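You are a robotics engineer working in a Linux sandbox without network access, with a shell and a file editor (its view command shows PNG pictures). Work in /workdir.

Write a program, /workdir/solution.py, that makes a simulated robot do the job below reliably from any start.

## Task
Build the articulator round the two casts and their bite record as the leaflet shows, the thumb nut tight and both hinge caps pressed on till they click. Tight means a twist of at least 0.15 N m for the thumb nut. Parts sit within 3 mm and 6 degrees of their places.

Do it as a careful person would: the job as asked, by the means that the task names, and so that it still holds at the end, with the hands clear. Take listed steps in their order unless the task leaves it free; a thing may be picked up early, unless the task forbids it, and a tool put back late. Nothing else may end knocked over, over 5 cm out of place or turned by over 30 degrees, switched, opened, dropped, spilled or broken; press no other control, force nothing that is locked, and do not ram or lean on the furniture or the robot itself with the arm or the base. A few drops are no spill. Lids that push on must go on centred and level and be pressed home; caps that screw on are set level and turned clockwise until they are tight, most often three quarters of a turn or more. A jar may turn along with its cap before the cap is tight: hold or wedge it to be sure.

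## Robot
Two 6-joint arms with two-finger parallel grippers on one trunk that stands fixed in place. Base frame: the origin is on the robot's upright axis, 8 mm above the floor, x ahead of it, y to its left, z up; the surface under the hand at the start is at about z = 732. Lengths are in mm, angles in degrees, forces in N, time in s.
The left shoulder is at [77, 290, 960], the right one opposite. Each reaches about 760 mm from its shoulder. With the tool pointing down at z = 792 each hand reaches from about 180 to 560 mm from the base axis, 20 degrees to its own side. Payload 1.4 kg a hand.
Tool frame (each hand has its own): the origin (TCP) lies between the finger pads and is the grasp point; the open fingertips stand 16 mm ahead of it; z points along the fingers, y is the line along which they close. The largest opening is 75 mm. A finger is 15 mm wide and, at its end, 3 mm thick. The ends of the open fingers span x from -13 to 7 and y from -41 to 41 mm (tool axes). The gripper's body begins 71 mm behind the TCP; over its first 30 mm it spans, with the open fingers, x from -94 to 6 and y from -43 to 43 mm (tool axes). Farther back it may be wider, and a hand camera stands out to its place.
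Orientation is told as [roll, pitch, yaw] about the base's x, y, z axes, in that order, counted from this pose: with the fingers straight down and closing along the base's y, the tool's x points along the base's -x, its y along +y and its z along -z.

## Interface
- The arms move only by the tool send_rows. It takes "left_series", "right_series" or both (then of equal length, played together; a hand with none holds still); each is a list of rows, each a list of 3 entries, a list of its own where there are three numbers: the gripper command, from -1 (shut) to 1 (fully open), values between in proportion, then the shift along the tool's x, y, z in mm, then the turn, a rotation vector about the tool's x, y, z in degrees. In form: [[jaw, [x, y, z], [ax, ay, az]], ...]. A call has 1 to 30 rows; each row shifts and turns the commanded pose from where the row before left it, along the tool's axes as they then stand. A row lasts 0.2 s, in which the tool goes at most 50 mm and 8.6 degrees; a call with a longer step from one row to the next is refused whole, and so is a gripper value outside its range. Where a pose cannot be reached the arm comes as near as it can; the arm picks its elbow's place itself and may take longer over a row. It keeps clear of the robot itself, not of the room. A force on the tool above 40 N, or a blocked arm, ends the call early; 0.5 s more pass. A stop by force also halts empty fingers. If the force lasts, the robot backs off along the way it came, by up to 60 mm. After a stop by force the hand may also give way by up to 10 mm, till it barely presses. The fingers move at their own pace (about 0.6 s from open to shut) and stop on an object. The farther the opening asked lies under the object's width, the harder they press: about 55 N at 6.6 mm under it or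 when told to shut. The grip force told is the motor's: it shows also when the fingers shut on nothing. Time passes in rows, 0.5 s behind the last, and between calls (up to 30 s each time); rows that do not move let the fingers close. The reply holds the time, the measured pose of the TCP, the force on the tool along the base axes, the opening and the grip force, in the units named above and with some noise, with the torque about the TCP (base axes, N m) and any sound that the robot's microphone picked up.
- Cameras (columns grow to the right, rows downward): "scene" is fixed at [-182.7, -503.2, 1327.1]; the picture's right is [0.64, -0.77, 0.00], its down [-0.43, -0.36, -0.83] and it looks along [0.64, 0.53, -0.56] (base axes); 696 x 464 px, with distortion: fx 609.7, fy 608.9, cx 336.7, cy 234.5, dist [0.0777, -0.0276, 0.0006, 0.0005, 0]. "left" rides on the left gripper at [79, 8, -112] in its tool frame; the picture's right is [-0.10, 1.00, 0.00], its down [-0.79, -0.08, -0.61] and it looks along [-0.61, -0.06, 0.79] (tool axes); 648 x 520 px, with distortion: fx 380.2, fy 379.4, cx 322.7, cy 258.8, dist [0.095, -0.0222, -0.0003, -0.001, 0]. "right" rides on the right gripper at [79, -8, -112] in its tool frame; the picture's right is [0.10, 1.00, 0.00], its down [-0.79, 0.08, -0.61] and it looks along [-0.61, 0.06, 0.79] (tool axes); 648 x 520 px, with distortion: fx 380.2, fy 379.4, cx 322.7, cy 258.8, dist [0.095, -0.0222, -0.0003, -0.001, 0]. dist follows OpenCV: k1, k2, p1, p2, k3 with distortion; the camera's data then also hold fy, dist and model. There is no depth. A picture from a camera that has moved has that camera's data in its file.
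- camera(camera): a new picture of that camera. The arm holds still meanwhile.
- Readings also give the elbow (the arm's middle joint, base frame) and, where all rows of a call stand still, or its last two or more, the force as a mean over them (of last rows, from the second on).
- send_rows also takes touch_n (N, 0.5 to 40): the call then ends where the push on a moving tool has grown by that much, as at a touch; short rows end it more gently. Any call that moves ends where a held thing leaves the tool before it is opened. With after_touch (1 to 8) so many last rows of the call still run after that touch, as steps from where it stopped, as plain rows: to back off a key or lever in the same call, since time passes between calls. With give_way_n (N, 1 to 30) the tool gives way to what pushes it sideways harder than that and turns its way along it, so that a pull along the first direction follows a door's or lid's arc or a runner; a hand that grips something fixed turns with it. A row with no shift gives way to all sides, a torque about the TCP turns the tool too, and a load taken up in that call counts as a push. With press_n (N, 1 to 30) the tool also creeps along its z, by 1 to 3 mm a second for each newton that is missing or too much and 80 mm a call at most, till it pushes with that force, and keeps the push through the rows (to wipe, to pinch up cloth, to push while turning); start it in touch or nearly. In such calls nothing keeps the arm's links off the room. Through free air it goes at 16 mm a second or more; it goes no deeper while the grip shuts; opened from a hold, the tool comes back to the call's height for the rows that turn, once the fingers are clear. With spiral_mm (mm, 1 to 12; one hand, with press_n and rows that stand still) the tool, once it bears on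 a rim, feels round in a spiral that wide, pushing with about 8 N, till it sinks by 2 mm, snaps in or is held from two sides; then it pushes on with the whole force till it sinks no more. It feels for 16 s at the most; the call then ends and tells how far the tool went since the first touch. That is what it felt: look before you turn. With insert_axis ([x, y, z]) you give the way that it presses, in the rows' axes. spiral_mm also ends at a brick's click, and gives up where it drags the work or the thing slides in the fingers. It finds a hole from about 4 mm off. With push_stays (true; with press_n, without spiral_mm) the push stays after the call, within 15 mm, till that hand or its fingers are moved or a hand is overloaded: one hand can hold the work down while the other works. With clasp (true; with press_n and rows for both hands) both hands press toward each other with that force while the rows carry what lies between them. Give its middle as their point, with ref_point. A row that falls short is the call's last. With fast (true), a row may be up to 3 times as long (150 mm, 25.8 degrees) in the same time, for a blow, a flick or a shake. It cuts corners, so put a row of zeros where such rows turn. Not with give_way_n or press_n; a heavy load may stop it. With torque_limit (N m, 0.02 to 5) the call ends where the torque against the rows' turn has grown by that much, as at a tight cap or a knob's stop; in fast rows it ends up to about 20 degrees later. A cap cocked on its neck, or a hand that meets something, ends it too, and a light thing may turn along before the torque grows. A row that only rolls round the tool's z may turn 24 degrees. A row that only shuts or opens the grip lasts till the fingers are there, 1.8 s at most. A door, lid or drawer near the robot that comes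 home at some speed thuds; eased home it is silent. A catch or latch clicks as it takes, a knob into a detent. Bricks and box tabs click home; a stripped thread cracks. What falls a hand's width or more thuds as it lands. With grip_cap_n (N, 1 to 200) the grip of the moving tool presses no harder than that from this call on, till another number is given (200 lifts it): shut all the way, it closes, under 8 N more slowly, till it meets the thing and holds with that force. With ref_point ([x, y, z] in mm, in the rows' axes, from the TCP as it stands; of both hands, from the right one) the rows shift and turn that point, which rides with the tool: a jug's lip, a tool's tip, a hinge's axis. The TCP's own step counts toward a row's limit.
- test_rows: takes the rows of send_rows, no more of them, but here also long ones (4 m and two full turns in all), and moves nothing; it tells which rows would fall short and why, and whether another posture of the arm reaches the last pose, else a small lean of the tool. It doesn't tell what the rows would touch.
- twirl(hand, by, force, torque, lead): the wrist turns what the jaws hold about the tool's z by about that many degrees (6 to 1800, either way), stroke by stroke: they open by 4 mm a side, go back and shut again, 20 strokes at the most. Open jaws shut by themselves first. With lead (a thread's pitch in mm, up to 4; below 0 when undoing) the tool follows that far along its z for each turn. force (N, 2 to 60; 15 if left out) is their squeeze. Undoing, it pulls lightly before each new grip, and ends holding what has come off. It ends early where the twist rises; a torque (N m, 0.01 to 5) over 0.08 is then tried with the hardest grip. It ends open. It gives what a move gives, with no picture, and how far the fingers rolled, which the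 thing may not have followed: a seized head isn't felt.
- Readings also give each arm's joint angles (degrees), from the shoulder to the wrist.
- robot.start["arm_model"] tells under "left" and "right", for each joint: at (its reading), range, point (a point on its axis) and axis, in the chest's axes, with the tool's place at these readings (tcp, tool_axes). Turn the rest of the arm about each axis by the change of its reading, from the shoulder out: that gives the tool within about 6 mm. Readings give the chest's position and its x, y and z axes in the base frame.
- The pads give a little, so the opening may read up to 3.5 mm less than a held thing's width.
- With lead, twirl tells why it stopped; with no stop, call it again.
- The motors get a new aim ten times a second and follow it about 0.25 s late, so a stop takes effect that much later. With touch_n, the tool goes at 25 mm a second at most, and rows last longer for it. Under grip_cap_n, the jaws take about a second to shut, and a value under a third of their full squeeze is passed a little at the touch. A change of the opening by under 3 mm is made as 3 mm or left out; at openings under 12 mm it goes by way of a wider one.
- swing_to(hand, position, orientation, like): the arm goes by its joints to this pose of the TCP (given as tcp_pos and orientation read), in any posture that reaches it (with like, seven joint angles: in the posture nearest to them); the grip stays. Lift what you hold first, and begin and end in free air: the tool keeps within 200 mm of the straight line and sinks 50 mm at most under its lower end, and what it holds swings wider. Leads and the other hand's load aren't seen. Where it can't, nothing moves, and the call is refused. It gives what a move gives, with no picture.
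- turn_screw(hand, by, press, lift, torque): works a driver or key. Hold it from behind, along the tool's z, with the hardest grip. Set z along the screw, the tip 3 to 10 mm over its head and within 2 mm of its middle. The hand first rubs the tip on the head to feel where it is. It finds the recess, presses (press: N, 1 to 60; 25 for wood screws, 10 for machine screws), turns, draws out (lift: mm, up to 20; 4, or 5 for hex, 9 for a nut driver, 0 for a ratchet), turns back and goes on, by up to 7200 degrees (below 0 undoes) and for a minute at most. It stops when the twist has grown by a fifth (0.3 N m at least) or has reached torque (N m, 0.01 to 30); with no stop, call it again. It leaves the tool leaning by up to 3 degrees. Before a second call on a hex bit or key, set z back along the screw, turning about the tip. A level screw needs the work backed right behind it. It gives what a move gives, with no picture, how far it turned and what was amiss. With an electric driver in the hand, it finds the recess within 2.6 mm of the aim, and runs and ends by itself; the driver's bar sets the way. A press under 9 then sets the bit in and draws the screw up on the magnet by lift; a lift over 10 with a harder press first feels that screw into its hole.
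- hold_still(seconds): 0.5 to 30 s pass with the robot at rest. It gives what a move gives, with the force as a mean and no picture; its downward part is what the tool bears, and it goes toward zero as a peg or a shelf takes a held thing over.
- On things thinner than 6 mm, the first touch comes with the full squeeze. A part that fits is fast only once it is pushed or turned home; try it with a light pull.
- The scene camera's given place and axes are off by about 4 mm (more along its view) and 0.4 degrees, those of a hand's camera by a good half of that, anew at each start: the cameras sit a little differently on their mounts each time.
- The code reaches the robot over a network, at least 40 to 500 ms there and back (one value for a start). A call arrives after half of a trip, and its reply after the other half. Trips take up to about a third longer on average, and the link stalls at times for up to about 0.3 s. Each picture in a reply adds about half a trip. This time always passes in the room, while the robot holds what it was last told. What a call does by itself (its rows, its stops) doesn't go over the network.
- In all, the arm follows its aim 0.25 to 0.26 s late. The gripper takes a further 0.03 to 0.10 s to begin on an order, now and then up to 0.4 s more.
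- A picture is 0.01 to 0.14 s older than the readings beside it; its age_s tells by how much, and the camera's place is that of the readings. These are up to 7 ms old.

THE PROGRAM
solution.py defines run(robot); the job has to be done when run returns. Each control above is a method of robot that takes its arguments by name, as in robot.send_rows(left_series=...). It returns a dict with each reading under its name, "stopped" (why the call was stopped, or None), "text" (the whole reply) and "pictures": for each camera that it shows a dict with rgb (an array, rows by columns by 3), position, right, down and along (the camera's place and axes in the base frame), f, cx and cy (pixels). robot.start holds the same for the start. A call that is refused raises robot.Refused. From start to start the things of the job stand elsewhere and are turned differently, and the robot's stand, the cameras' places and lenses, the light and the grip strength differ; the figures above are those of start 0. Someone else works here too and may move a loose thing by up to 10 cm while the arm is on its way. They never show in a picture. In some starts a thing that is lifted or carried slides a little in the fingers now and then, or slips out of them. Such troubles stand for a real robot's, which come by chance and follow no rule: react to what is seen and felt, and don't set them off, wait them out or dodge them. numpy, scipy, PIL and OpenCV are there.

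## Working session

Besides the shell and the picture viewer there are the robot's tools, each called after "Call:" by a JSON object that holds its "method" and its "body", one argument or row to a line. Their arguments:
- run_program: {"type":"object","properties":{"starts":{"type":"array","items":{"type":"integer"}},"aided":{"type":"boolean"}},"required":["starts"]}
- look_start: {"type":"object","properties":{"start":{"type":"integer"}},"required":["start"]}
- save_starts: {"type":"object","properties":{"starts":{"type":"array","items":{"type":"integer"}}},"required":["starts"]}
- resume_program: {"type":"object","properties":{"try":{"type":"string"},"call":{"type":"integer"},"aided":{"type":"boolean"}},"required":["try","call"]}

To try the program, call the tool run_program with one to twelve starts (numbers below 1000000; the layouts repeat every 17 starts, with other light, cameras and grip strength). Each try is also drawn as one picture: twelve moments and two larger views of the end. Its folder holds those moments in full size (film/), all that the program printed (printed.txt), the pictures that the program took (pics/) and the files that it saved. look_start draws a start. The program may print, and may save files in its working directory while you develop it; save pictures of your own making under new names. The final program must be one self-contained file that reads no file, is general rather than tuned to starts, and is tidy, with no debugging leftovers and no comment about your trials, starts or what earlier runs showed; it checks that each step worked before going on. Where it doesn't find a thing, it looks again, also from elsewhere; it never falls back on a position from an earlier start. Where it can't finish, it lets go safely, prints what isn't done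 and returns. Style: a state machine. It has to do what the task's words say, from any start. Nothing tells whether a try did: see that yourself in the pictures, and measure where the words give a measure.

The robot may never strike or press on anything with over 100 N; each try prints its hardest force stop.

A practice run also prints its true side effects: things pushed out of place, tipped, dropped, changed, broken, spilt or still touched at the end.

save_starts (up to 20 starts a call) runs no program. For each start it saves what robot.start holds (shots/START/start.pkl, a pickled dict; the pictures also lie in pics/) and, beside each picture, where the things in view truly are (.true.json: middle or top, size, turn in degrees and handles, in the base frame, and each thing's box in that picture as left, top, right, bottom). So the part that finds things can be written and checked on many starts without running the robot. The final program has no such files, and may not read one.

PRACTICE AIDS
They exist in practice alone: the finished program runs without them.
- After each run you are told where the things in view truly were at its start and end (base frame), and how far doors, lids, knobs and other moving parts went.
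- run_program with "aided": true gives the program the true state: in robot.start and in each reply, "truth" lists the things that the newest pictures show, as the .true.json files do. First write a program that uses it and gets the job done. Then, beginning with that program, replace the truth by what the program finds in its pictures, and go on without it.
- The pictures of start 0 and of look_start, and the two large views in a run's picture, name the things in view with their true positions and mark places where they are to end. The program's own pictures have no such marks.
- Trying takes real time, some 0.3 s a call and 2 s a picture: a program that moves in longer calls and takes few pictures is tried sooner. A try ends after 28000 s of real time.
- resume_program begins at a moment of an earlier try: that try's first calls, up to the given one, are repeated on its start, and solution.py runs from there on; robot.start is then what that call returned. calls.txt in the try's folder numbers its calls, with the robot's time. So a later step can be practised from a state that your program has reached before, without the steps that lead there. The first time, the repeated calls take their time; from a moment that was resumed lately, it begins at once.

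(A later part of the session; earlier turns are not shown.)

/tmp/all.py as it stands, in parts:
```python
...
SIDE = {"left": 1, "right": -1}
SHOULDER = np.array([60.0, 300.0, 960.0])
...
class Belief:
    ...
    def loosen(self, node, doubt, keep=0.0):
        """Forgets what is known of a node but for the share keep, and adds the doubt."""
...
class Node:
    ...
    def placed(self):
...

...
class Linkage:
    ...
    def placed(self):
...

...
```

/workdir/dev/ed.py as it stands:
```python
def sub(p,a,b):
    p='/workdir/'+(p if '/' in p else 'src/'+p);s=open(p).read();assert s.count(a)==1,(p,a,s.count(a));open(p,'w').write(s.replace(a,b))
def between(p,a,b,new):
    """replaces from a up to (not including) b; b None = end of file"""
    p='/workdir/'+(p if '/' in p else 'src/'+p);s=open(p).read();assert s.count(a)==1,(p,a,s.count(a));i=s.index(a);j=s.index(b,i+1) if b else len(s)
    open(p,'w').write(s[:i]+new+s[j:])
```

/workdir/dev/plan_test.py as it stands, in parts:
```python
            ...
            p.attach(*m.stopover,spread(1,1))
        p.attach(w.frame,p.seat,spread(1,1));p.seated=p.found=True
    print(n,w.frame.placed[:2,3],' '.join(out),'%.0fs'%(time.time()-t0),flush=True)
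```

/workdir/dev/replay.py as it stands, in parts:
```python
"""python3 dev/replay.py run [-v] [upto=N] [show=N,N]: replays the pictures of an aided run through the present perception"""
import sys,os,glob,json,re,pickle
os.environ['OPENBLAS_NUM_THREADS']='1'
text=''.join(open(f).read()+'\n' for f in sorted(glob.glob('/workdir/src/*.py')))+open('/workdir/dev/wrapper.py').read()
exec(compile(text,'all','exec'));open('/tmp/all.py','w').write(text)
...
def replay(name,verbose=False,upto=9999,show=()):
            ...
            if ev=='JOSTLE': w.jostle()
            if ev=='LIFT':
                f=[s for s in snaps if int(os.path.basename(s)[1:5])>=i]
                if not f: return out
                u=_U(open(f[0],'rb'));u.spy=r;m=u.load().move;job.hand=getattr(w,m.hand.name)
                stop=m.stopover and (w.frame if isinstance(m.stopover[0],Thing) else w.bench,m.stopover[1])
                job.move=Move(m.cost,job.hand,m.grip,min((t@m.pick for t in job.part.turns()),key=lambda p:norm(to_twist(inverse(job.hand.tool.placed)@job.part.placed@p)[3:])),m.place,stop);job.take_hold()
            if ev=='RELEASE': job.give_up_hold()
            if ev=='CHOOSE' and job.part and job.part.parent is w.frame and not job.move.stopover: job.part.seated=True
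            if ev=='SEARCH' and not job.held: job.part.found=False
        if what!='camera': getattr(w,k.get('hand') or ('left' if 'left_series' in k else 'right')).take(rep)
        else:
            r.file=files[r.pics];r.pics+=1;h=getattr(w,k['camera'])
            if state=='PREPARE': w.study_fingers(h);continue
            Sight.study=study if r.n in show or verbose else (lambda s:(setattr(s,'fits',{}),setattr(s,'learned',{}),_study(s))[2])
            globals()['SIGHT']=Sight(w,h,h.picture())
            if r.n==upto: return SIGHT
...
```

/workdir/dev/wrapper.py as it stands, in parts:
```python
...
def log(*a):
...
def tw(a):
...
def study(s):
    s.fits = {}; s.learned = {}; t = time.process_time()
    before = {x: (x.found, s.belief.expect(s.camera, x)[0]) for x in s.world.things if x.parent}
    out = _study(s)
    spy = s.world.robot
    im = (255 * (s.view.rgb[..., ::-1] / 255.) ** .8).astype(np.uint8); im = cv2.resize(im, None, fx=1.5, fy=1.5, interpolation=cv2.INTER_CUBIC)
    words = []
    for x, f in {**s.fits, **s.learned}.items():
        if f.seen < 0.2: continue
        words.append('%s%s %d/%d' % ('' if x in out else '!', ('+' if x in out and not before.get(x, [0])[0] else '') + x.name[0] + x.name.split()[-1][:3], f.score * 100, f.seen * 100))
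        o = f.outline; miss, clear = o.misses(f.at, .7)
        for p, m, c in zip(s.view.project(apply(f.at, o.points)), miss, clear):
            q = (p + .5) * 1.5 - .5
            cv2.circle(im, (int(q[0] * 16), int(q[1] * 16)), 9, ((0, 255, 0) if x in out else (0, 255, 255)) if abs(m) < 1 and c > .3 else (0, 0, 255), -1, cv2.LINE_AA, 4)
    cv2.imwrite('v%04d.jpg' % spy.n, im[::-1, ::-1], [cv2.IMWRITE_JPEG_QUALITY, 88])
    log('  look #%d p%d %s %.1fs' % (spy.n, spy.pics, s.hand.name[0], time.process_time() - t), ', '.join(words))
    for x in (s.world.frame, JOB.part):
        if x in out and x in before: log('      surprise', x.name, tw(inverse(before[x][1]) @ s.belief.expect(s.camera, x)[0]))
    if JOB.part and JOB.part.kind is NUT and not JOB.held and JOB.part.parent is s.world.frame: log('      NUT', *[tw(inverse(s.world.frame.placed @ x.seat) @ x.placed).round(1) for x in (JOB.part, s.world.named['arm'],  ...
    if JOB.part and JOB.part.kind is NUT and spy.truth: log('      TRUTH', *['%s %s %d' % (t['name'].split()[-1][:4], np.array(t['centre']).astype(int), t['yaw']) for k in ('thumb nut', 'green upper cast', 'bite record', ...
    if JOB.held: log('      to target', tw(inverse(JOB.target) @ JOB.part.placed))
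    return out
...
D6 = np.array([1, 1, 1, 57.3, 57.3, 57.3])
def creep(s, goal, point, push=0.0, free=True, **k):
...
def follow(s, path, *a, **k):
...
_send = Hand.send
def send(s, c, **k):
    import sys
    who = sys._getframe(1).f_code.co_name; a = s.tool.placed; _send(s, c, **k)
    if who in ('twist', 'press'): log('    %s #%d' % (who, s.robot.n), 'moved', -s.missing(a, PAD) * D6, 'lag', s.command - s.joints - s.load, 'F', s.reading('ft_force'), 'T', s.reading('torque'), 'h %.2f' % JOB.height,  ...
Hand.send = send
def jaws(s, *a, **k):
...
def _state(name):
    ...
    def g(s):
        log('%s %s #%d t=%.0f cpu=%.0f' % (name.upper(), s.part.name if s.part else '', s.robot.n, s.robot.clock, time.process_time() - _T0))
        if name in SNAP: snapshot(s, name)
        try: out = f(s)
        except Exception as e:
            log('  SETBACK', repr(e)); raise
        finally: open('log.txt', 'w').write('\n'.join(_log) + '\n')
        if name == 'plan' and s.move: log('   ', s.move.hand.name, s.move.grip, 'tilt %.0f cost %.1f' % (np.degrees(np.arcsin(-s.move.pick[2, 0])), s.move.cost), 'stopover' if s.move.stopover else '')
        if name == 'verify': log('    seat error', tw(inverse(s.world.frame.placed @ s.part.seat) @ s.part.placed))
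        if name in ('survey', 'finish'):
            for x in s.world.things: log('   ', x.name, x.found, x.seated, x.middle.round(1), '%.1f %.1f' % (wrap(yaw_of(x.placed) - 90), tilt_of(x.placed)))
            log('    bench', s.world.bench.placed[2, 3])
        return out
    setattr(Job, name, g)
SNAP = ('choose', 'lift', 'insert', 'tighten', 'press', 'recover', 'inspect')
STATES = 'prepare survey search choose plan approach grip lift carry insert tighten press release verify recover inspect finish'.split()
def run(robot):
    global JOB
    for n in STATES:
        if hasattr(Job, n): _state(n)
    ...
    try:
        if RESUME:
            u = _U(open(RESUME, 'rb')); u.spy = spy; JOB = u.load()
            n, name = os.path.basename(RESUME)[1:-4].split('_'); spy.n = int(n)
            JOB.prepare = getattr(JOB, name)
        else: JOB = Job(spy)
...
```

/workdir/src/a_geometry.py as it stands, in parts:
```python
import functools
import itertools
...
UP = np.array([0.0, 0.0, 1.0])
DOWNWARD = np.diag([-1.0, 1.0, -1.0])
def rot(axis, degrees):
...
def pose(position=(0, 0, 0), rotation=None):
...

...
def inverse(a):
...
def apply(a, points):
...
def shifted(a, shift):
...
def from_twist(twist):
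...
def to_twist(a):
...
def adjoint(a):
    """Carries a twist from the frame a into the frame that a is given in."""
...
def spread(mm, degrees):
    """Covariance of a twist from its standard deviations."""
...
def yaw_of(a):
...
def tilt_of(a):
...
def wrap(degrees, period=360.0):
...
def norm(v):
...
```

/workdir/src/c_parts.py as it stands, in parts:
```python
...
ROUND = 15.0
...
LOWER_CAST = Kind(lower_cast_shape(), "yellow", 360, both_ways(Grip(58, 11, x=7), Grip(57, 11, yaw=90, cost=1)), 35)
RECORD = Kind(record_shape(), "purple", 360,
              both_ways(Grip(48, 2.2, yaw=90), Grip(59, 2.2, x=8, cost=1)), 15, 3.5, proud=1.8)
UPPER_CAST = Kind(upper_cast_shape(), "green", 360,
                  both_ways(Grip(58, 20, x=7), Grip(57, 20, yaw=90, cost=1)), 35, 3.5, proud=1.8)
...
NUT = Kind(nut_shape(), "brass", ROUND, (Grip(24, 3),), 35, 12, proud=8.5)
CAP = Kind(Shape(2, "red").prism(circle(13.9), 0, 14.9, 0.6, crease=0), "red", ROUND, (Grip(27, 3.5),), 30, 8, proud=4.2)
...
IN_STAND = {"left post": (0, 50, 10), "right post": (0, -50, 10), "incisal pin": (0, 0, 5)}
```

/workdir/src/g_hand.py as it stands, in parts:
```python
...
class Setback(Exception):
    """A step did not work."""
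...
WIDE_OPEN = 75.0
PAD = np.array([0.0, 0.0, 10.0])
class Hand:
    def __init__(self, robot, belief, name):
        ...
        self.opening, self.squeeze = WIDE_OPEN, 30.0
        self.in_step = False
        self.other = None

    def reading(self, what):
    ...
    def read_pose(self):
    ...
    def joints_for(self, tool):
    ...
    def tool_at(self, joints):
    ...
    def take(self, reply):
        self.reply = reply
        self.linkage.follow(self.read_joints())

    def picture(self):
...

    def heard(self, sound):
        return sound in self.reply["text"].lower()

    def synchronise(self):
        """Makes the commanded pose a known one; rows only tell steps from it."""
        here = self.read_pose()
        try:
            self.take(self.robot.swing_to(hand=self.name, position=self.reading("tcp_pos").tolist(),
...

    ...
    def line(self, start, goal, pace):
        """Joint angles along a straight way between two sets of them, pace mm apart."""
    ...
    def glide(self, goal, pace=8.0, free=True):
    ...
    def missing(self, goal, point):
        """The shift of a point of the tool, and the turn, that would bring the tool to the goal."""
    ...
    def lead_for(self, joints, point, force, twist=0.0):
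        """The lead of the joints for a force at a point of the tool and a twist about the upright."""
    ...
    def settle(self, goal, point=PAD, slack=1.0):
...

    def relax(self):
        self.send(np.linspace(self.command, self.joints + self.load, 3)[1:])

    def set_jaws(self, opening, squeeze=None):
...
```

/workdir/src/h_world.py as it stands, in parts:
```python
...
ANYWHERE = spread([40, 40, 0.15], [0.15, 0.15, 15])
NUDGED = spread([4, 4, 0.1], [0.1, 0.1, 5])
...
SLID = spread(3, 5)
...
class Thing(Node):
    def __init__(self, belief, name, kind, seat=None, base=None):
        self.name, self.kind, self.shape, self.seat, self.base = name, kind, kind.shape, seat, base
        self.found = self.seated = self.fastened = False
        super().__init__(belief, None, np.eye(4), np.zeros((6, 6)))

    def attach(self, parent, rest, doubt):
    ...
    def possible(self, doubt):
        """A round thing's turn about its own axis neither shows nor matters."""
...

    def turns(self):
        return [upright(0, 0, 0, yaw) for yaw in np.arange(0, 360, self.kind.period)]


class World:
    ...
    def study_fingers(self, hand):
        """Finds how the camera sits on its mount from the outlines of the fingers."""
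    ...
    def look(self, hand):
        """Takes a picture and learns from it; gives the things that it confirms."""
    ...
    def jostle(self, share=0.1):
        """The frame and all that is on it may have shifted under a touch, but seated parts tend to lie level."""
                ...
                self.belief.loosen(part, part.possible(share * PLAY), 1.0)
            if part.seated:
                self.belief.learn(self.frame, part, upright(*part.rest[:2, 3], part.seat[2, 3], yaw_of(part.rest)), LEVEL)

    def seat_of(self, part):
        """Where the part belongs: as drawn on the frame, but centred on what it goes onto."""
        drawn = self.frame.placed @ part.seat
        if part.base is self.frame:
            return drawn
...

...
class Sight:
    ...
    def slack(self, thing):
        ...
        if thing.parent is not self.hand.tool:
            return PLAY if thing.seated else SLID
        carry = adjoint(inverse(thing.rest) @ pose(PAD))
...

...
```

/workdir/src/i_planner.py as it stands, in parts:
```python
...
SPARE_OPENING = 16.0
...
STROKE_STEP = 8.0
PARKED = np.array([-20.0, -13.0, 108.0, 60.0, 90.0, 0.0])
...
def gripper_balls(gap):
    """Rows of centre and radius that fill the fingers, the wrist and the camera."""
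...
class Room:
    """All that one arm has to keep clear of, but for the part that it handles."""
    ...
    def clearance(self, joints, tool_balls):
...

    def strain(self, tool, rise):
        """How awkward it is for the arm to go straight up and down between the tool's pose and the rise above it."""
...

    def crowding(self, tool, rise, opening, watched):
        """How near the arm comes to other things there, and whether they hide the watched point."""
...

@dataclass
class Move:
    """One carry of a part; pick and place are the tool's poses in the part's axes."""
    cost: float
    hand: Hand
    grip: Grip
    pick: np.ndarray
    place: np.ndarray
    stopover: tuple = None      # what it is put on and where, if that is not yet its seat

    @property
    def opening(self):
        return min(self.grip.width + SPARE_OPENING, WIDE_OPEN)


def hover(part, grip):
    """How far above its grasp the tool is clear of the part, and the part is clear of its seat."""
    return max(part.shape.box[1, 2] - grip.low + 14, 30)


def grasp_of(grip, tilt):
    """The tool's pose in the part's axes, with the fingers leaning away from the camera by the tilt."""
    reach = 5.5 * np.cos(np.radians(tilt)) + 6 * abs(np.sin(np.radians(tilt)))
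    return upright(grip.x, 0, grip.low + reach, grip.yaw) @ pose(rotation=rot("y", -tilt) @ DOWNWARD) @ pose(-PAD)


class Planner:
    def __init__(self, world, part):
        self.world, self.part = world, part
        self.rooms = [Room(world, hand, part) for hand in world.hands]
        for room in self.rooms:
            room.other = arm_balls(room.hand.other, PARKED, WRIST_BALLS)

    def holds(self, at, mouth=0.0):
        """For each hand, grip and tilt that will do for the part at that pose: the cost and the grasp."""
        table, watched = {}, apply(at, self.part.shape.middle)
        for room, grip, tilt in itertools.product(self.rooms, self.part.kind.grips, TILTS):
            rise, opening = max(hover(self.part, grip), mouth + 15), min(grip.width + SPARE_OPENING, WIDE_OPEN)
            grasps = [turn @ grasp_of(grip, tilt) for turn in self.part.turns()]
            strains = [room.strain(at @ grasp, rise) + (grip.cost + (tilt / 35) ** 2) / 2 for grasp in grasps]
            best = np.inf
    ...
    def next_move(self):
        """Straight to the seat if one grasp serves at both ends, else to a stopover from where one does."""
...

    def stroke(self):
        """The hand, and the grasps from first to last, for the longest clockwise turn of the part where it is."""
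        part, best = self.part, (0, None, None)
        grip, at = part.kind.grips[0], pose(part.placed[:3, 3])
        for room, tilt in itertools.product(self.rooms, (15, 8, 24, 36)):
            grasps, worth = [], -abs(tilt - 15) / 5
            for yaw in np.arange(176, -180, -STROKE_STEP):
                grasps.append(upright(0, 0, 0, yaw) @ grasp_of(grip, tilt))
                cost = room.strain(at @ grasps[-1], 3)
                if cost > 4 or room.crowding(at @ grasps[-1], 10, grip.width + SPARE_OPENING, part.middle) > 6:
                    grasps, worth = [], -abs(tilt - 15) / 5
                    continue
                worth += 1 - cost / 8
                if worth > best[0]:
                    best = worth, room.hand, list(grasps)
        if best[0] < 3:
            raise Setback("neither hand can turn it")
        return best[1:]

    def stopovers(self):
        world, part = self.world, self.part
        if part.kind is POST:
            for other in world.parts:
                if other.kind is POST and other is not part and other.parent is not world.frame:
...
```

```bash
cd /workdir && cat > src/j_job.py <<'EOF'
# ---------------------------------------------------------------------------
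# The job: each state does one thing, checks it, and names the state to follow
# ---------------------------------------------------------------------------

VIEWPOINTS = ((330, 90, 1005, 15), (380, 60, 1010, 28), (290, 80, 990, 0), (290, 300, 990, 0), (370, 290, 1030, 27))
PECKS = [(0, 0), (0, 0)] + [radius * rot("z", angle)[:2, 0] for radius, angle in
                            zip((0.9,) * 4 + (1.5,) * 4, (0, 180, 90, 270, 45, 225, 135, 315))]
DIP = np.array([0, 0.45, 0, 0, 0, 0])
WITH_PLAY = (LOWER_CAST, RECORD, UPPER_CAST)
WELL_SEATED, JUST_SEATED = (2.2, 4.0), (3.0, 6.0)   # mm and degrees
MOST_SETBACKS = 8
MOST_TURNS = 10
BEARING_DOWN = 8.0                                  # N
BINDING, TIGHT = 0.15, 0.34                         # N m as read, of which about 0.1 is the joints' friction


class Job:
    def __init__(self, robot):
        self.robot, self.world = robot, World(robot)
        self.hand = self.world.left
        self.part = self.move = self.stroke = None
        self.setbacks = collections.Counter()

    def run(self):
        state = self.prepare
        while state:
            try:
                state = state()
            except (Setback, self.robot.Refused) as trouble:
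                print(f"{state.__name__}, {self.part.name if self.part else 'bench'}: {trouble}")
                self.setbacks[self.part] += 1
                state = self.recover if self.setbacks[self.part] <= MOST_SETBACKS + 3 else self.finish

    # What is at hand

    @property
    def held(self):
        return self.part if self.part and self.part.parent is self.hand.tool else None

    @property
    def target(self):
        if self.move.stopover:
            return self.move.stopover[0].placed @ self.move.stopover[1]
        return self.world.seat_of(self.part)

    @property
    def mouth(self):
        onto = self.move.stopover[0] if self.move.stopover else self.world.frame
        return {self.world.bench: 0, self.world.stand: 25}.get(onto, self.part.kind.mouth)

    @property
    def lead(self):
        return apply(self.part.rest, self.part.kind.lead)

    @property
    def height(self):
        return (apply(self.part.placed, self.part.kind.lead) - apply(self.target, self.part.kind.lead))[2]

    def holding_at(self, height, aside=(0, 0)):
        return shifted(self.target, (*aside, height)) @ inverse(self.part.rest)

    # Movements

    def travel(self, hand, joints):
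        hand.synchronise()
        if np.abs(joints - hand.joints).max() > 1:
            held = self.held if hand is self.hand else None
            for leg in Room(self.world, hand, held).way(joints, held):
                hand.follow(leg)

    def go_to(self, tool):
        self.travel(self.hand, self.hand.joints_for(tool))

    def take_over(self, hand, opening):
        self.travel(hand.other, PARKED)
        self.hand = hand
        hand.set_jaws(opening)

    def rise(self, by):
        self.hand.follow(self.hand.line(self.hand.joints, Room(self.world, self.hand).above(self.hand.tool.placed, by, 0), 6))

    def watch(self, complaint):
        if self.part not in self.world.look(self.hand):
            raise Setback(complaint)

    def look_over_bench(self, hands):
        for hand in hands:
            self.take_over(hand, WIDE_OPEN)
            for x, y, z, tilt in VIEWPOINTS:
                self.go_to(pose((x, SIDE[hand.name] * y, z), rot("y", -tilt) @ DOWNWARD))
                yield self.world.look(hand)

    def look_round(self, point):
        for hand in (self.hand, self.hand.other):
            self.take_over(hand, WIDE_OPEN)
            for tool in Room(self.world, hand).vantages(point):
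                self.go_to(tool)
                yield self.world.look(hand)

    def take_hold(self):
        """From now on the part rides with the tool; the fingers have squared and centred it."""
        part, move, tool = self.part, self.move, self.hand.tool
        missed = to_twist(inverse(tool.placed @ pose(PAD)) @ part.placed @ move.pick @ pose(PAD))
        rest = pose(PAD) @ from_twist(missed * [1, 0, 1, 0, 1, 0]) @ pose(-PAD) @ inverse(move.place)
        move.origin = part.parent, part.rest @ move.pick @ inverse(move.place)
        carry = adjoint(inverse(rest) @ pose(PAD))
        part.attach(tool, rest, carry @ spread([0.6, 0.4, 0.5], [0.7, 1.5, 0.8]) @ carry.T)

    def give_up_hold(self):
        parent = self.move.stopover[0] if self.move.stopover else self.world.frame
        self.part.attach(parent, inverse(parent.placed) @ self.part.placed, spread([0.6, 0.6, 1.0], 1.2))

    def align(self, gate, aside):
        """Poises the part so that a dip of the shoulder alone takes it through the height gate."""
        def poised():
            return hand.tool_at(hand.joints_for(self.holding_at(gate, aside)) - DIP)

        hand = self.hand
        for _ in range(3):
            off = hand.missing(poised(), self.lead)
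            hand.settle(poised(), self.lead, 1 if norm(off[:3]) < 6 else 3)
            if norm(off[:3]) < 6 and norm(off[3:]) < np.radians(2):
                return
            self.watch("it is not seen in the fingers")

    def lower(self, gate, aside):
        """Goes down in small steps, pushing only where the part stops."""
        push, goal = 0.0, gate - 1
        while push < 6 and self.height > -4:
            before = self.height
            self.hand.creep(self.holding_at(goal, aside), self.lead, push, free=False)
            push = push + 2.5 if before - self.height < 1 else 0
            goal = self.height - np.clip(self.height + 1, 2.5, 5)
        self.hand.relax()
        self.world.jostle()

    def centre(self, watched):
        """Eases what the fingers hold, till the watched part is in the middle of its play."""
        for _ in range(5):
            shift, turn, _ = watched.misfit(self.world.place_of(watched))
            if norm(shift[:2]) < 1.1 and abs(turn) < 2:
                return
            back = pose(watched.middle - shift + 1.0 * UP, rot("z", -turn)) @ pose(-watched.middle)
            self.hand.creep(back @ self.hand.tool.placed, PAD)
            self.world.jostle(0.3)
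            self.world.look(self.hand)

    # States: finding and fetching

    def prepare(self):
        for hand in self.world.hands:
            self.travel(hand, PARKED)
            for opening in (WIDE_OPEN / 2, WIDE_OPEN):
                hand.set_jaws(opening)
                self.world.study_fingers(hand)
        return self.survey

    def survey(self):
        for _ in self.look_over_bench(self.world.hands):
            pass
        return self.choose

    def choose(self):
        self.part = next((part for part in self.world.parts if not part.done), None)
        if self.part is None:
            return self.inspect
        if not (self.part.found and self.world.frame.found):
            raise Setback("it is not to be seen" if self.world.frame.found else "the frame is not to be seen")
        if not self.part.set_on:
            return self.plan
        return self.reach_nut if self.part.kind is NUT else self.press

    def plan(self):
        self.move = Planner(self.world, self.part).next_move()
        return self.approach

    def approach(self):
        part, move = self.part, self.move
        self.take_over(move.hand, move.opening)
        planned = part.placed
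        self.go_to(shifted(planned @ move.pick, hover(part, move.grip) * UP))
        self.watch("it is no longer there")
        change = to_twist(inverse(planned) @ part.placed)
        return self.plan if norm(change[:3]) > 6 or norm(change[3:]) > np.radians(8) else self.grip

    def grip(self):
        part, move, hand = self.part, self.move, self.hand
        hand.settle(shifted(part.placed @ move.pick, (hover(part, move.grip) - 2) * UP), slack=4)
        hand.glide(shifted(part.placed @ move.pick, 5 * UP), 6)
        self.watch("it is not between the fingers")
        if norm(hand.missing(part.placed @ move.pick, PAD)[:2]) > 12:
            raise Setback("it has moved")
        hand.settle(part.placed @ move.pick, slack=1.2)
        hand.set_jaws(0, part.kind.squeeze)
        if not -5 < hand.gap - move.grip.width < 4:
            raise Setback(f"the fingers closed to {hand.gap} mm")
        self.take_hold()
        return self.lift

    def lift(self):
        self.rise(40 if self.part.name in IN_STAND else 25)
        self.watch("it did not come up with the fingers")
        return self.carry

    def carry(self):
        self.go_to(self.holding_at(self.mouth + 15))
        self.watch("it is not seen in the fingers")
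        if not self.world.frame.found:
            raise Setback("the frame is not where it was")
        return self.insert if norm(self.hand.missing(self.holding_at(0), self.lead)[:2]) < 15 else self.carry

    # States: fitting

    def insert(self):
        gate = self.mouth
        for aside in PECKS:
            self.align(gate, aside)
            self.lower(gate, aside)
            self.watch("it is not seen in the fingers")
            if self.height < self.part.kind.proud:
                return self.true_up if self.part.kind in WITH_PLAY and not self.move.stopover else self.release
            gate = min(self.height, self.mouth)
        raise Setback("it does not go in")

    def true_up(self):
        self.centre(self.part)
        return self.release

    def release(self):
        self.give_up_hold()
        self.hand.set_jaws(self.move.opening)
        self.rise(hover(self.part, self.move.grip))
        return self.verify

    def verify(self):
        part = self.part
        self.watch("it is not where it was put")
        if not self.move.stopover:
            if not part.sits(self.target, WELL_SEATED if self.setbacks[part] < 2 else JUST_SEATED):
                raise Setback("it does not sit right")
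            part.set_on = True
        return self.choose

    # States: fastening

    def reach_nut(self):
        self.stroke = stroke = Planner(self.world, self.part).stroke()
        self.take_over(stroke.hand, stroke.opening)
        self.go_to(stroke.tool(self.part.middle + 24 * UP, stroke.halfway))
        self.watch("it is not on the stud")
        self.hand.glide(stroke.tool(self.part.middle + 4 * UP, stroke.halfway))
        return self.grip_nut

    def grip_nut(self):
        nut, hand, stroke = self.part, self.hand, self.stroke
        yaw = stroke.halfway if nut.fastened else stroke.first - STROKE_STEP
        hand.follow(stroke.arc(nut.middle + 2 * UP, yaw))
        self.world.jostle()
        self.world.belief.loosen(nut, spread([0, 0, 0.6], 0), 1.0)
        self.watch("it is not on the stud")
        hand.settle(stroke.tool(nut.middle + 1.0 * UP, yaw), slack=2)
        hand.set_jaws(0, nut.kind.squeeze)
        if not -4 < hand.gap - nut.kind.grips[0].width < 4:
            raise Setback(f"the fingers closed to {hand.gap} mm")
        return self.centre_arm if nut.fastened else self.straighten_cast

    def straighten_cast(self):
        """As long as nothing bears down on it, the upper cast turns along with the nut."""
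        nut, stroke = self.part, self.stroke
        for _ in range(3):
            self.world.jostle(0.5)
            self.world.look(self.hand)
            turn = nut.base.misfit(self.world.place_of(nut.base))[1]
            if -0.5 < turn < 3:
                break
            self.hand.follow(stroke.arc(stroke.middle + 0.6 * UP, stroke.yaw + 1.8 - turn), free=False)
        return self.run_down if nut.misfit(self.world.seat_of(nut))[0][2] > 2.3 and not stroke.bound else self.tighten

    def run_down(self):
        nut, hand, stroke = self.part, self.hand, self.stroke
        try:
            hand.follow([hand.joints] * 2 + stroke.drawn_arc(self.world.place_of(nut)), BEARING_DOWN, free=False,
                        torque_limit=0.1)
        except Setback:
            stroke.bound = True
        return self.open_nut

    def tighten(self):
        """Turns on step by step, reading the twist, till the nut stands against the full twist."""
        nut, hand, stroke = self.part, self.hand, self.stroke
        path = np.array([hand.joints] + stroke.drawn_arc(self.world.place_of(nut), 1.0))
        at, twist, firm = 0, 0.0, 0
        hand.lean(hand.joints, BEARING_DOWN)
        while at < len(path) - 1 and not nut.fastened:
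            step = 8 if twist < BINDING else 3 if twist < TIGHT else 1
            way, at = path[min(at + 8, len(path) - 1)] - path[at], min(at + step, len(path) - 1)
            hand.squeeze = nut.kind.squeeze if twist < BINDING else 60
            hand.lean(path[at] + hand.friction * np.tanh(way / 0.02), BEARING_DOWN, twist=max(twist - 0.1, 0))
            twist = hand.reading("torque")[2]
            firm = firm + (3 if twist > TIGHT else 1) if twist > TIGHT - 0.07 else 0
            nut.fastened = firm >= 6
        return self.centre_arm if nut.fastened else self.open_nut

    def open_nut(self):
        self.hand.relax()
        self.hand.set_jaws(self.stroke.opening)
        self.hand.synchronise()
        self.stroke.turned += max(self.stroke.first - self.stroke.yaw, 90)
        if self.stroke.turned > MOST_TURNS * 360:
            self.part.set_on = False
            raise Setback("it does not get tight")
        return self.grip_nut

    def centre_arm(self):
        """The tight nut is a handle for the arm and the upper cast."""
        self.hand.relax()
        self.world.jostle(0.5)
        self.world.look(self.hand)
        self.centre(self.part.base)
        self.hand.set_jaws(self.stroke.opening)
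        self.rise(24)
        self.world.jostle()
        self.watch("it is not on the stud")
        return self.choose

    def press(self):
        """Presses the cap with the shut fingers' tips, harder and harder till it clicks."""
        cap, hand = self.part, self.move.hand
        attitude = pose(rotation=(self.world.seat_of(cap) @ self.move.place)[:3, :3])
        tip = np.array([5.5 * np.tanh(-8 * attitude[2, 0]), 0, 15.5])

        def touching(above):
            return shifted(attitude, cap.middle + (cap.shape.middle[2] + above) * UP) @ pose(-tip)

        self.take_over(hand, self.move.opening)
        self.go_to(touching(16))
        self.watch("it is not on its post")
        hand.set_jaws(0, 30)
        hand.settle(touching(5), tip, slack=1.5)
        for above in (1, -2):
            hand.creep(touching(above), tip, free=False)
        clicks = hand.clicks
        for force in range(6, 36, 4):
            hand.lean(hand.joints, force, tip)
            cap.fastened = hand.clicks > clicks
            if cap.fastened:
                break
        hand.relax()
        self.rise(20)
        hand.set_jaws(self.move.opening)
        self.world.jostle(0.5)
        self.watch("it is not on its post")
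        if not cap.fastened:
            cap.set_on = self.setbacks[cap] % 2 == 0
            raise Setback("it did not click")
        return self.choose

    def inspect(self):
        world = self.world
        world.jostle()
        for _ in self.look_round(apply(world.frame.placed, (9, 0, 70))):
            pass
        self.part = world.named["thumb nut"]
        if self.setbacks[self.part] < 3 and not all(part.sits(world.place_of(part), WELL_SEATED) for part in world.parts):
            self.setbacks[self.part] += 1
            return self.reach_nut
        return self.finish

    # States: setbacks and the end

    def recover(self):
        part, hand, world = self.part, self.hand, self.world
        hand.synchronise()
        if self.held and abs(hand.gap - self.move.grip.width) < 8:
            self.rise(np.clip(self.mouth + 15 - self.height, 10, 100))
            world.belief.loosen(part, part.possible(SLID), 1.0)
            world.look(hand)
            if self.setbacks[part] % 2 == 0 or not world.frame.found:
                self.move.stopover = self.move.origin
            return self.carry
        if self.held:
            part.attach(world.bench, inverse(world.bench.placed) @ part.placed, ANYWHERE)
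            part.found = False
        if hand.opening == 0:
            hand.set_jaws(hand.gap + SPARE_OPENING)
        self.rise(30)
        return self.search if self.setbacks[part] <= MOST_SETBACKS else self.finish

    def search(self):
        world = self.world
        sought = self.part if self.part and world.frame.found else world.frame
        if sought.parent:
            sought.belief.loosen(sought, sought.possible(NUDGED if sought.parent is world.bench else SLID), 1.0)
            last = sought.middle if sought.found else np.r_[sought.middle[:2], world.bench.placed[2, 3]]
            if any(sought in seen for seen in self.look_round(last)):
                return self.choose
        sought.found = sought.set_on = False
        if not any(sought in seen for seen in self.look_over_bench((self.hand, self.hand.other))):
            raise Setback(f"the {sought.name} is nowhere to be seen")
        return self.choose

    def finish(self):
        for hand in (self.hand, self.hand.other):
            try:
                if hand.opening == 0:
                    hand.set_jaws(hand.gap + SPARE_OPENING)
                self.travel(hand, PARKED)
            except (Setback, self.robot.Refused) as trouble:
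                print(f"the {hand.name} hand is not clear: {trouble}")
        for part in self.world.parts:
            if not part.set_on:
                print(f"not done: the {part.name} is not fitted")
            elif not part.done:
                print(f"not done: the {part.name} is not fastened")
            elif not part.sits(self.world.place_of(part), JUST_SEATED):
                print(f"not done: the {part.name} sits off its place")


def run(robot):
    Job(robot).run()
EOF
cd dev && python3 - <<'EOF'
from ed import *
sub('a_geometry.py','import functools','import collections\nimport functools')
# hand
sub('g_hand.py','''        self.in_step = False
        self.other = None''','''        self.in_step, self.clicks = False, 0
        self.other = None''')
sub('g_hand.py','''        self.reply = reply
        self.linkage.follow''','''        self.reply = reply
        self.clicks += any(sound in str(reply.get("heard")) for sound in ("snap", "click"))
        self.linkage.follow''')
between('g_hand.py','    def heard(','    def synchronise','')
sub('g_hand.py','''        here = self.read_pose()
        try:''','''        if self.in_step:
            return
        here = self.read_pose()
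        try:''')
sub('g_hand.py','''    def relax(self):
        self.send(np.linspace(self.command, self.joints + self.load, 3)[1:])
''','''    def lean(self, joints, push, point=PAD, twist=0.0):
        """Stays at these joint angles, pushing down at a point of the tool and twisting clockwise."""
        self.send(np.linspace(self.command, joints + self.load + self.lead_for(joints, point, -push * UP, -twist), 3)[1:])

    def relax(self):
        self.lean(self.joints, 0.0)
''')
# world
sub('h_world.py','self.found = self.seated = self.fastened = False','self.found = self.set_on = self.fastened = False')
sub('h_world.py','''    def turns(self):''','''    @property
    def done(self):
        return self.set_on and (self.fastened or self.kind not in (NUT, CAP))

    def misfit(self, place):
        """The shift of its middle, its turn and its tilt, counted from a place."""
        off = inverse(place) @ self.placed
        turn = 0.0 if self.kind.period == ROUND else wrap(yaw_of(off), self.kind.period)
        return self.middle - apply(place, self.shape.middle), turn, tilt_of(off)

    def sits(self, place, limits):
        shift, turn, tilt = self.misfit(place)
        if self.kind in (NUT, CAP) and not self.fastened:
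            shift, tilt = shift - np.clip(shift[2], 0, self.kind.proud - 1) * UP, tilt / 2
        return norm(shift) < limits[0] and np.hypot(turn, tilt) < limits[1]

    def turns(self):''')
sub('h_world.py','            if part.seated:','            if part.done:')
sub('h_world.py','PLAY if thing.seated else SLID','PLAY if thing.done else SLID')
between('h_world.py','    def seat_of(','        if part.base is self.frame:','''    def place_of(self, part):
        """Where the leaflet draws the part."""
        return self.frame.placed @ part.seat

    def seat_of(self, part):
        """The part's place, but centred on what it goes onto."""
        drawn = self.place_of(part)
''')
# planner
sub('i_planner.py','''    def strain(self, tool, rise):''','''    def vantages(self, point):
        """Poses of the tool from which its camera has a good view of the point."""
        x, y, _ = point - SHOULDER * [1, SIDE[self.hand.name], 1]
        for yaw in np.degrees(np.arctan2(y, x)) + np.array([-25, 25]):
            for tilt, away in itertools.product((32, 20, 5, -10, 45), (150, 210)):
                tool = pose(point, rot("z", yaw) @ rot("y", -tilt) @ DOWNWARD) @ pose((0.35 * away - 36, 0, -away))
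                if self.strain(tool, 0) < 3 and self.clearance(self.hand.joints_for(tool), gripper_balls(WIDE_OPEN)) > 20:
                    yield tool
                    break

    def strain(self, tool, rise):''')
sub('i_planner.py','''if that is not yet its seat
''','''if that is not yet its seat
    origin: tuple = None        # what it was taken from, and where
''')
sub('i_planner.py','''def hover(part, grip):''','''@dataclass
class Stroke:
    """A grasp of the nut, counted from its middle, that the hand can turn from the yaw first down to the yaw last."""
    hand: Hand
    grasp: np.ndarray
    opening: float
    first: float
    last: float
    turned: float = 0.0
    bound: bool = False

    @property
    def halfway(self):
        return (self.first + self.last) / 2

    @property
    def yaw(self):
        return self.halfway + wrap(yaw_of(self.hand.tool.placed @ inverse(self.grasp)) - self.halfway)

    @property
    def middle(self):
        return (self.hand.tool.placed @ inverse(self.grasp))[:3, 3]

    def tool(self, middle, yaw):
        return pose(middle, rot("z", yaw)) @ self.grasp

    def arc(self, middle, yaw, pace=STROKE_STEP):
        """Joint angles that turn the hand to a yaw, while it soon gets to the given middle."""
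        yaw = min(yaw, self.first + 2)
        shares = np.linspace(0, 1, max(int(abs(yaw - self.yaw) / pace) + 2, 4))[1:]
        soon = np.minimum(shares * max(abs(yaw - self.yaw) / 60, 1), 1)
        return [self.hand.joints_for(self.tool(self.middle + near * (middle - self.middle), self.yaw + share * (yaw - self.yaw)))
                for share, near in zip(shares, soon)]

    def drawn_arc(self, place, pace=STROKE_STEP):
        """The rest of the stroke, drawing the nut toward its place."""
        return self.arc(self.middle + np.clip(2 * (place[:3, 3] - self.middle), -3, 3) * [1, 1, 0] - 0.5 * UP, self.last, pace)


def hover(part, grip):''')
between('i_planner.py','    def stroke(self):','    def stopovers(','''    def stroke(self):
        """The longest clockwise turn that a hand can give the part where it is."""
        part, best = self.part, (1.0, None)
        grip = part.kind.grips[0]
        for room, tilt in itertools.product(self.rooms, (15, 8, 24, 36)):
            stroke = None
            for yaw in np.arange(176, -180, -STROKE_STEP):
                if stroke is None:
                    grasp, worth = pose(-part.shape.middle) @ grasp_of(grip, tilt), -abs(tilt - 15) / 5
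                    stroke = Stroke(room.hand, grasp, grip.width + SPARE_OPENING, yaw, yaw)
                tool = stroke.tool(part.middle, yaw)
                cost = room.strain(tool, 3)
                if cost > 5 or room.crowding(tool, 10, stroke.opening, part.middle) > 6:
                    stroke = None
                    continue
                worth += 1 - cost / 8
                if worth > best[0]:
                    best = worth, replace(stroke, last=yaw)
        if best[1] is None:
            raise Setback("neither hand can turn it")
        return best[1]

''')
# wrapper
sub('dev/wrapper.py',"SNAP = ('choose', 'lift', 'insert', 'tighten', 'press', 'recover', 'inspect')","SNAP = ('choose', 'lift', 'insert', 'tighten', 'recover', 'inspect')")
between('dev/wrapper.py',"STATES = ","def run(","STATES = 'prepare survey search choose plan approach grip lift carry insert true_up release verify reach_nut grip_nut straighten_cast run_down tighten open_nut centre_arm press recover inspect finish'.split()\n")
sub('dev/wrapper.py',"x.seated","x.done")
sub('dev/wrapper.py',"[1:-4].split('_')","[1:-4].split('_', 1)")
between('dev/wrapper.py',"    who = sys._getframe(1)","Hand.send = send","""    who = sys._getframe(2).f_code.co_name; a = s.tool.placed; _send(s, c, **k)
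    if who in ('tighten', 'press'): log('    %s #%d' % (who, s.robot.n), 'moved', (-s.missing(a, PAD) * D6).round(1), 'lag6 %.2f' % (s.command - s.joints - s.load)[5], 'F', s.reading('ft_force'), 'T', s.reading('torque'), s.gap)
""")
between('dev/wrapper.py',"    if JOB.part and JOB.part.kind is NUT and spy.truth","    if JOB.held:","")
sub('dev/wrapper.py',"""            log('    bench',""","""            if name == 'finish':
                for x in s.world.parts: log('    MISFIT', x.name, tw(inverse(s.world.place_of(x)) @ x.placed).round(1))
            log('    bench',""")
sub('dev/replay.py','job.part.seated=True','job.part.set_on=True')
sub('dev/plan_test.py','p.seated=p.found=True','p.set_on=p.found=True')
EOF
cd .. && python3 dev/build.py && cd dev && (python3 plan_test.py 0 1 2 3 4 5 6 7 8 > /tmp/a.txt & python3 plan_test.py 9 10 11 12 13 14 15 16 > /tmp/b.txt; wait; cat /tmp/a.txt /tmp/b.txt)
```

```text
2134 lines
0 [402.  94.] itab:l-0/0.0 mpla:l-0/0.7 lcas:r24/1.5 brec:l-0/0.9 ucas:l-0/0.5 lpos:r24/1.5> lpos:l12/0.5 rpos:r24/1.4 aarm:l24/1.4 tnut:l-0/0.7 lcap:l36/1.1 rcap:l36/1.4 ipin:r24/0.6 3s
1 [462.  57.] itab:l-0/0.0 mpla:l12/0.3 lcas:l12/1.0 brec:l12/1.3 ucas:l12/3.1 lpos:r36/1.9> lpos:l36/1.7 rpos:r36/1.7 aarm:l46/3.2 tnut:r24/2.0 lcap:l24/0.5 rcap:r46/2.5 ipin:r24/1.1 3s
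2 [447.  -7.] itab:l-0/0.0 mpla:l12/0.4 lcas:l12/2.4 brec:l-0/0.4> brec:r12/1.4 ucas:l24/0.8 lpos:r36/2.3 rpos:r24/0.8 aarm:r24/1.0 tnut:r24/1.2 lcap:r36/1.1 rcap:r46/1.9 ipin:r24/0.7 3s
3 [529.  44.] itab:l12/0.1 mpla:l24/1.6 lcas:l24/0.8 brec:l36/5.6 ucas:l36/1.3 left post? right post? aarm:r-0/1.1> aarm:r46/5.7 tnut:l36/1.8 lcap:l36/1.1 rcap:l46/1.8 incisal pin? 3s
4 [450. 104.] itab:l46/4.1 mpla:l-0/0.2 lcas:l-0/1.9 brec:l12/1.2 ucas:l12/0.7 left post? right post? aarm:l12/1.4 tnut:r36/1.8 lcap:r46/2.9 rcap:r36/1.1 incisal pin? 2s
5 [457.  44.] itab:l-0/0.0 mpla:l12/0.3 lcas:l12/0.7 brec:l12/2.5 ucas:l12/1.4 lpos:r46/6.0 rpos:r36/1.5 aarm:r-0/1.1> aarm:l36/1.6 tnut:l-15/2.9 lcap:r46/4.1 rcap:r36/1.1 ipin:r24/0.7 4s
6 [430.   2.] itab:l-0/0.0 mpla:l12/0.7 lcas:l-0/1.2> lcas:l12/0.8 brec:r-0/0.9> brec:l12/0.5 ucas:l24/2.2 lpos:r36/1.8 rpos:r24/0.8 aarm:r24/1.2 tnut:r36/1.8 lcap:r36/2.0 rcap:r36/1.1 ipin:r24/0.7 4s
7 [450.  63.] itab:l-0/0.0 mpla:l12/0.3 lcas:r24/1.1 brec:l-0/0.4 ucas:l36/1.4> ucas:l12/2.3 lpos:r46/6.9 rpos:r36/1.5 aarm:r36/1.8 tnut:l12/0.8 lcap:r46/1.8 rcap:r46/2.0 ipin:r24/0.8 5s
8 [471.  34.] itab:l-0/0.0 mpla:l12/0.3 lcas:l12/1.3 brec:l12/1.7 ucas:l24/0.7 lpos:r36/1.8> lpos:l36/1.8 rpos:r36/1.6 aarm:r36/2.0 tnut:r46/3.0 lcap:r46/3.2 rcap:r36/1.1 ipin:r24/0.9 3s
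9 [410.  91.] itab:l-0/0.0 mpla:l-15/2.4 lcas:l-0/1.3 brec:l-0/0.7 ucas:l-0/0.1 left post? right post? aarm:l24/1.3 tnut:r24/1.3 lcap:l36/1.2 rcap:r24/0.7 incisal pin? 2sTraceback (most recent call last):
  File "/workdir/dev/plan_test.py", line 23, in <module>
    w=make(n);out=[];t0=time.time()
  File "/workdir/dev/plan_test.py", line 12, in make
    w=World(Fake(n));T=truths(n);tz=T['articulator frame'][0]['foot_top_z'][0];w.bench.rest=pose((0,0,tz))
                                    ~^^^^^^^^^^^^^^^^^^^^^
KeyError: 'articulator frame'
```

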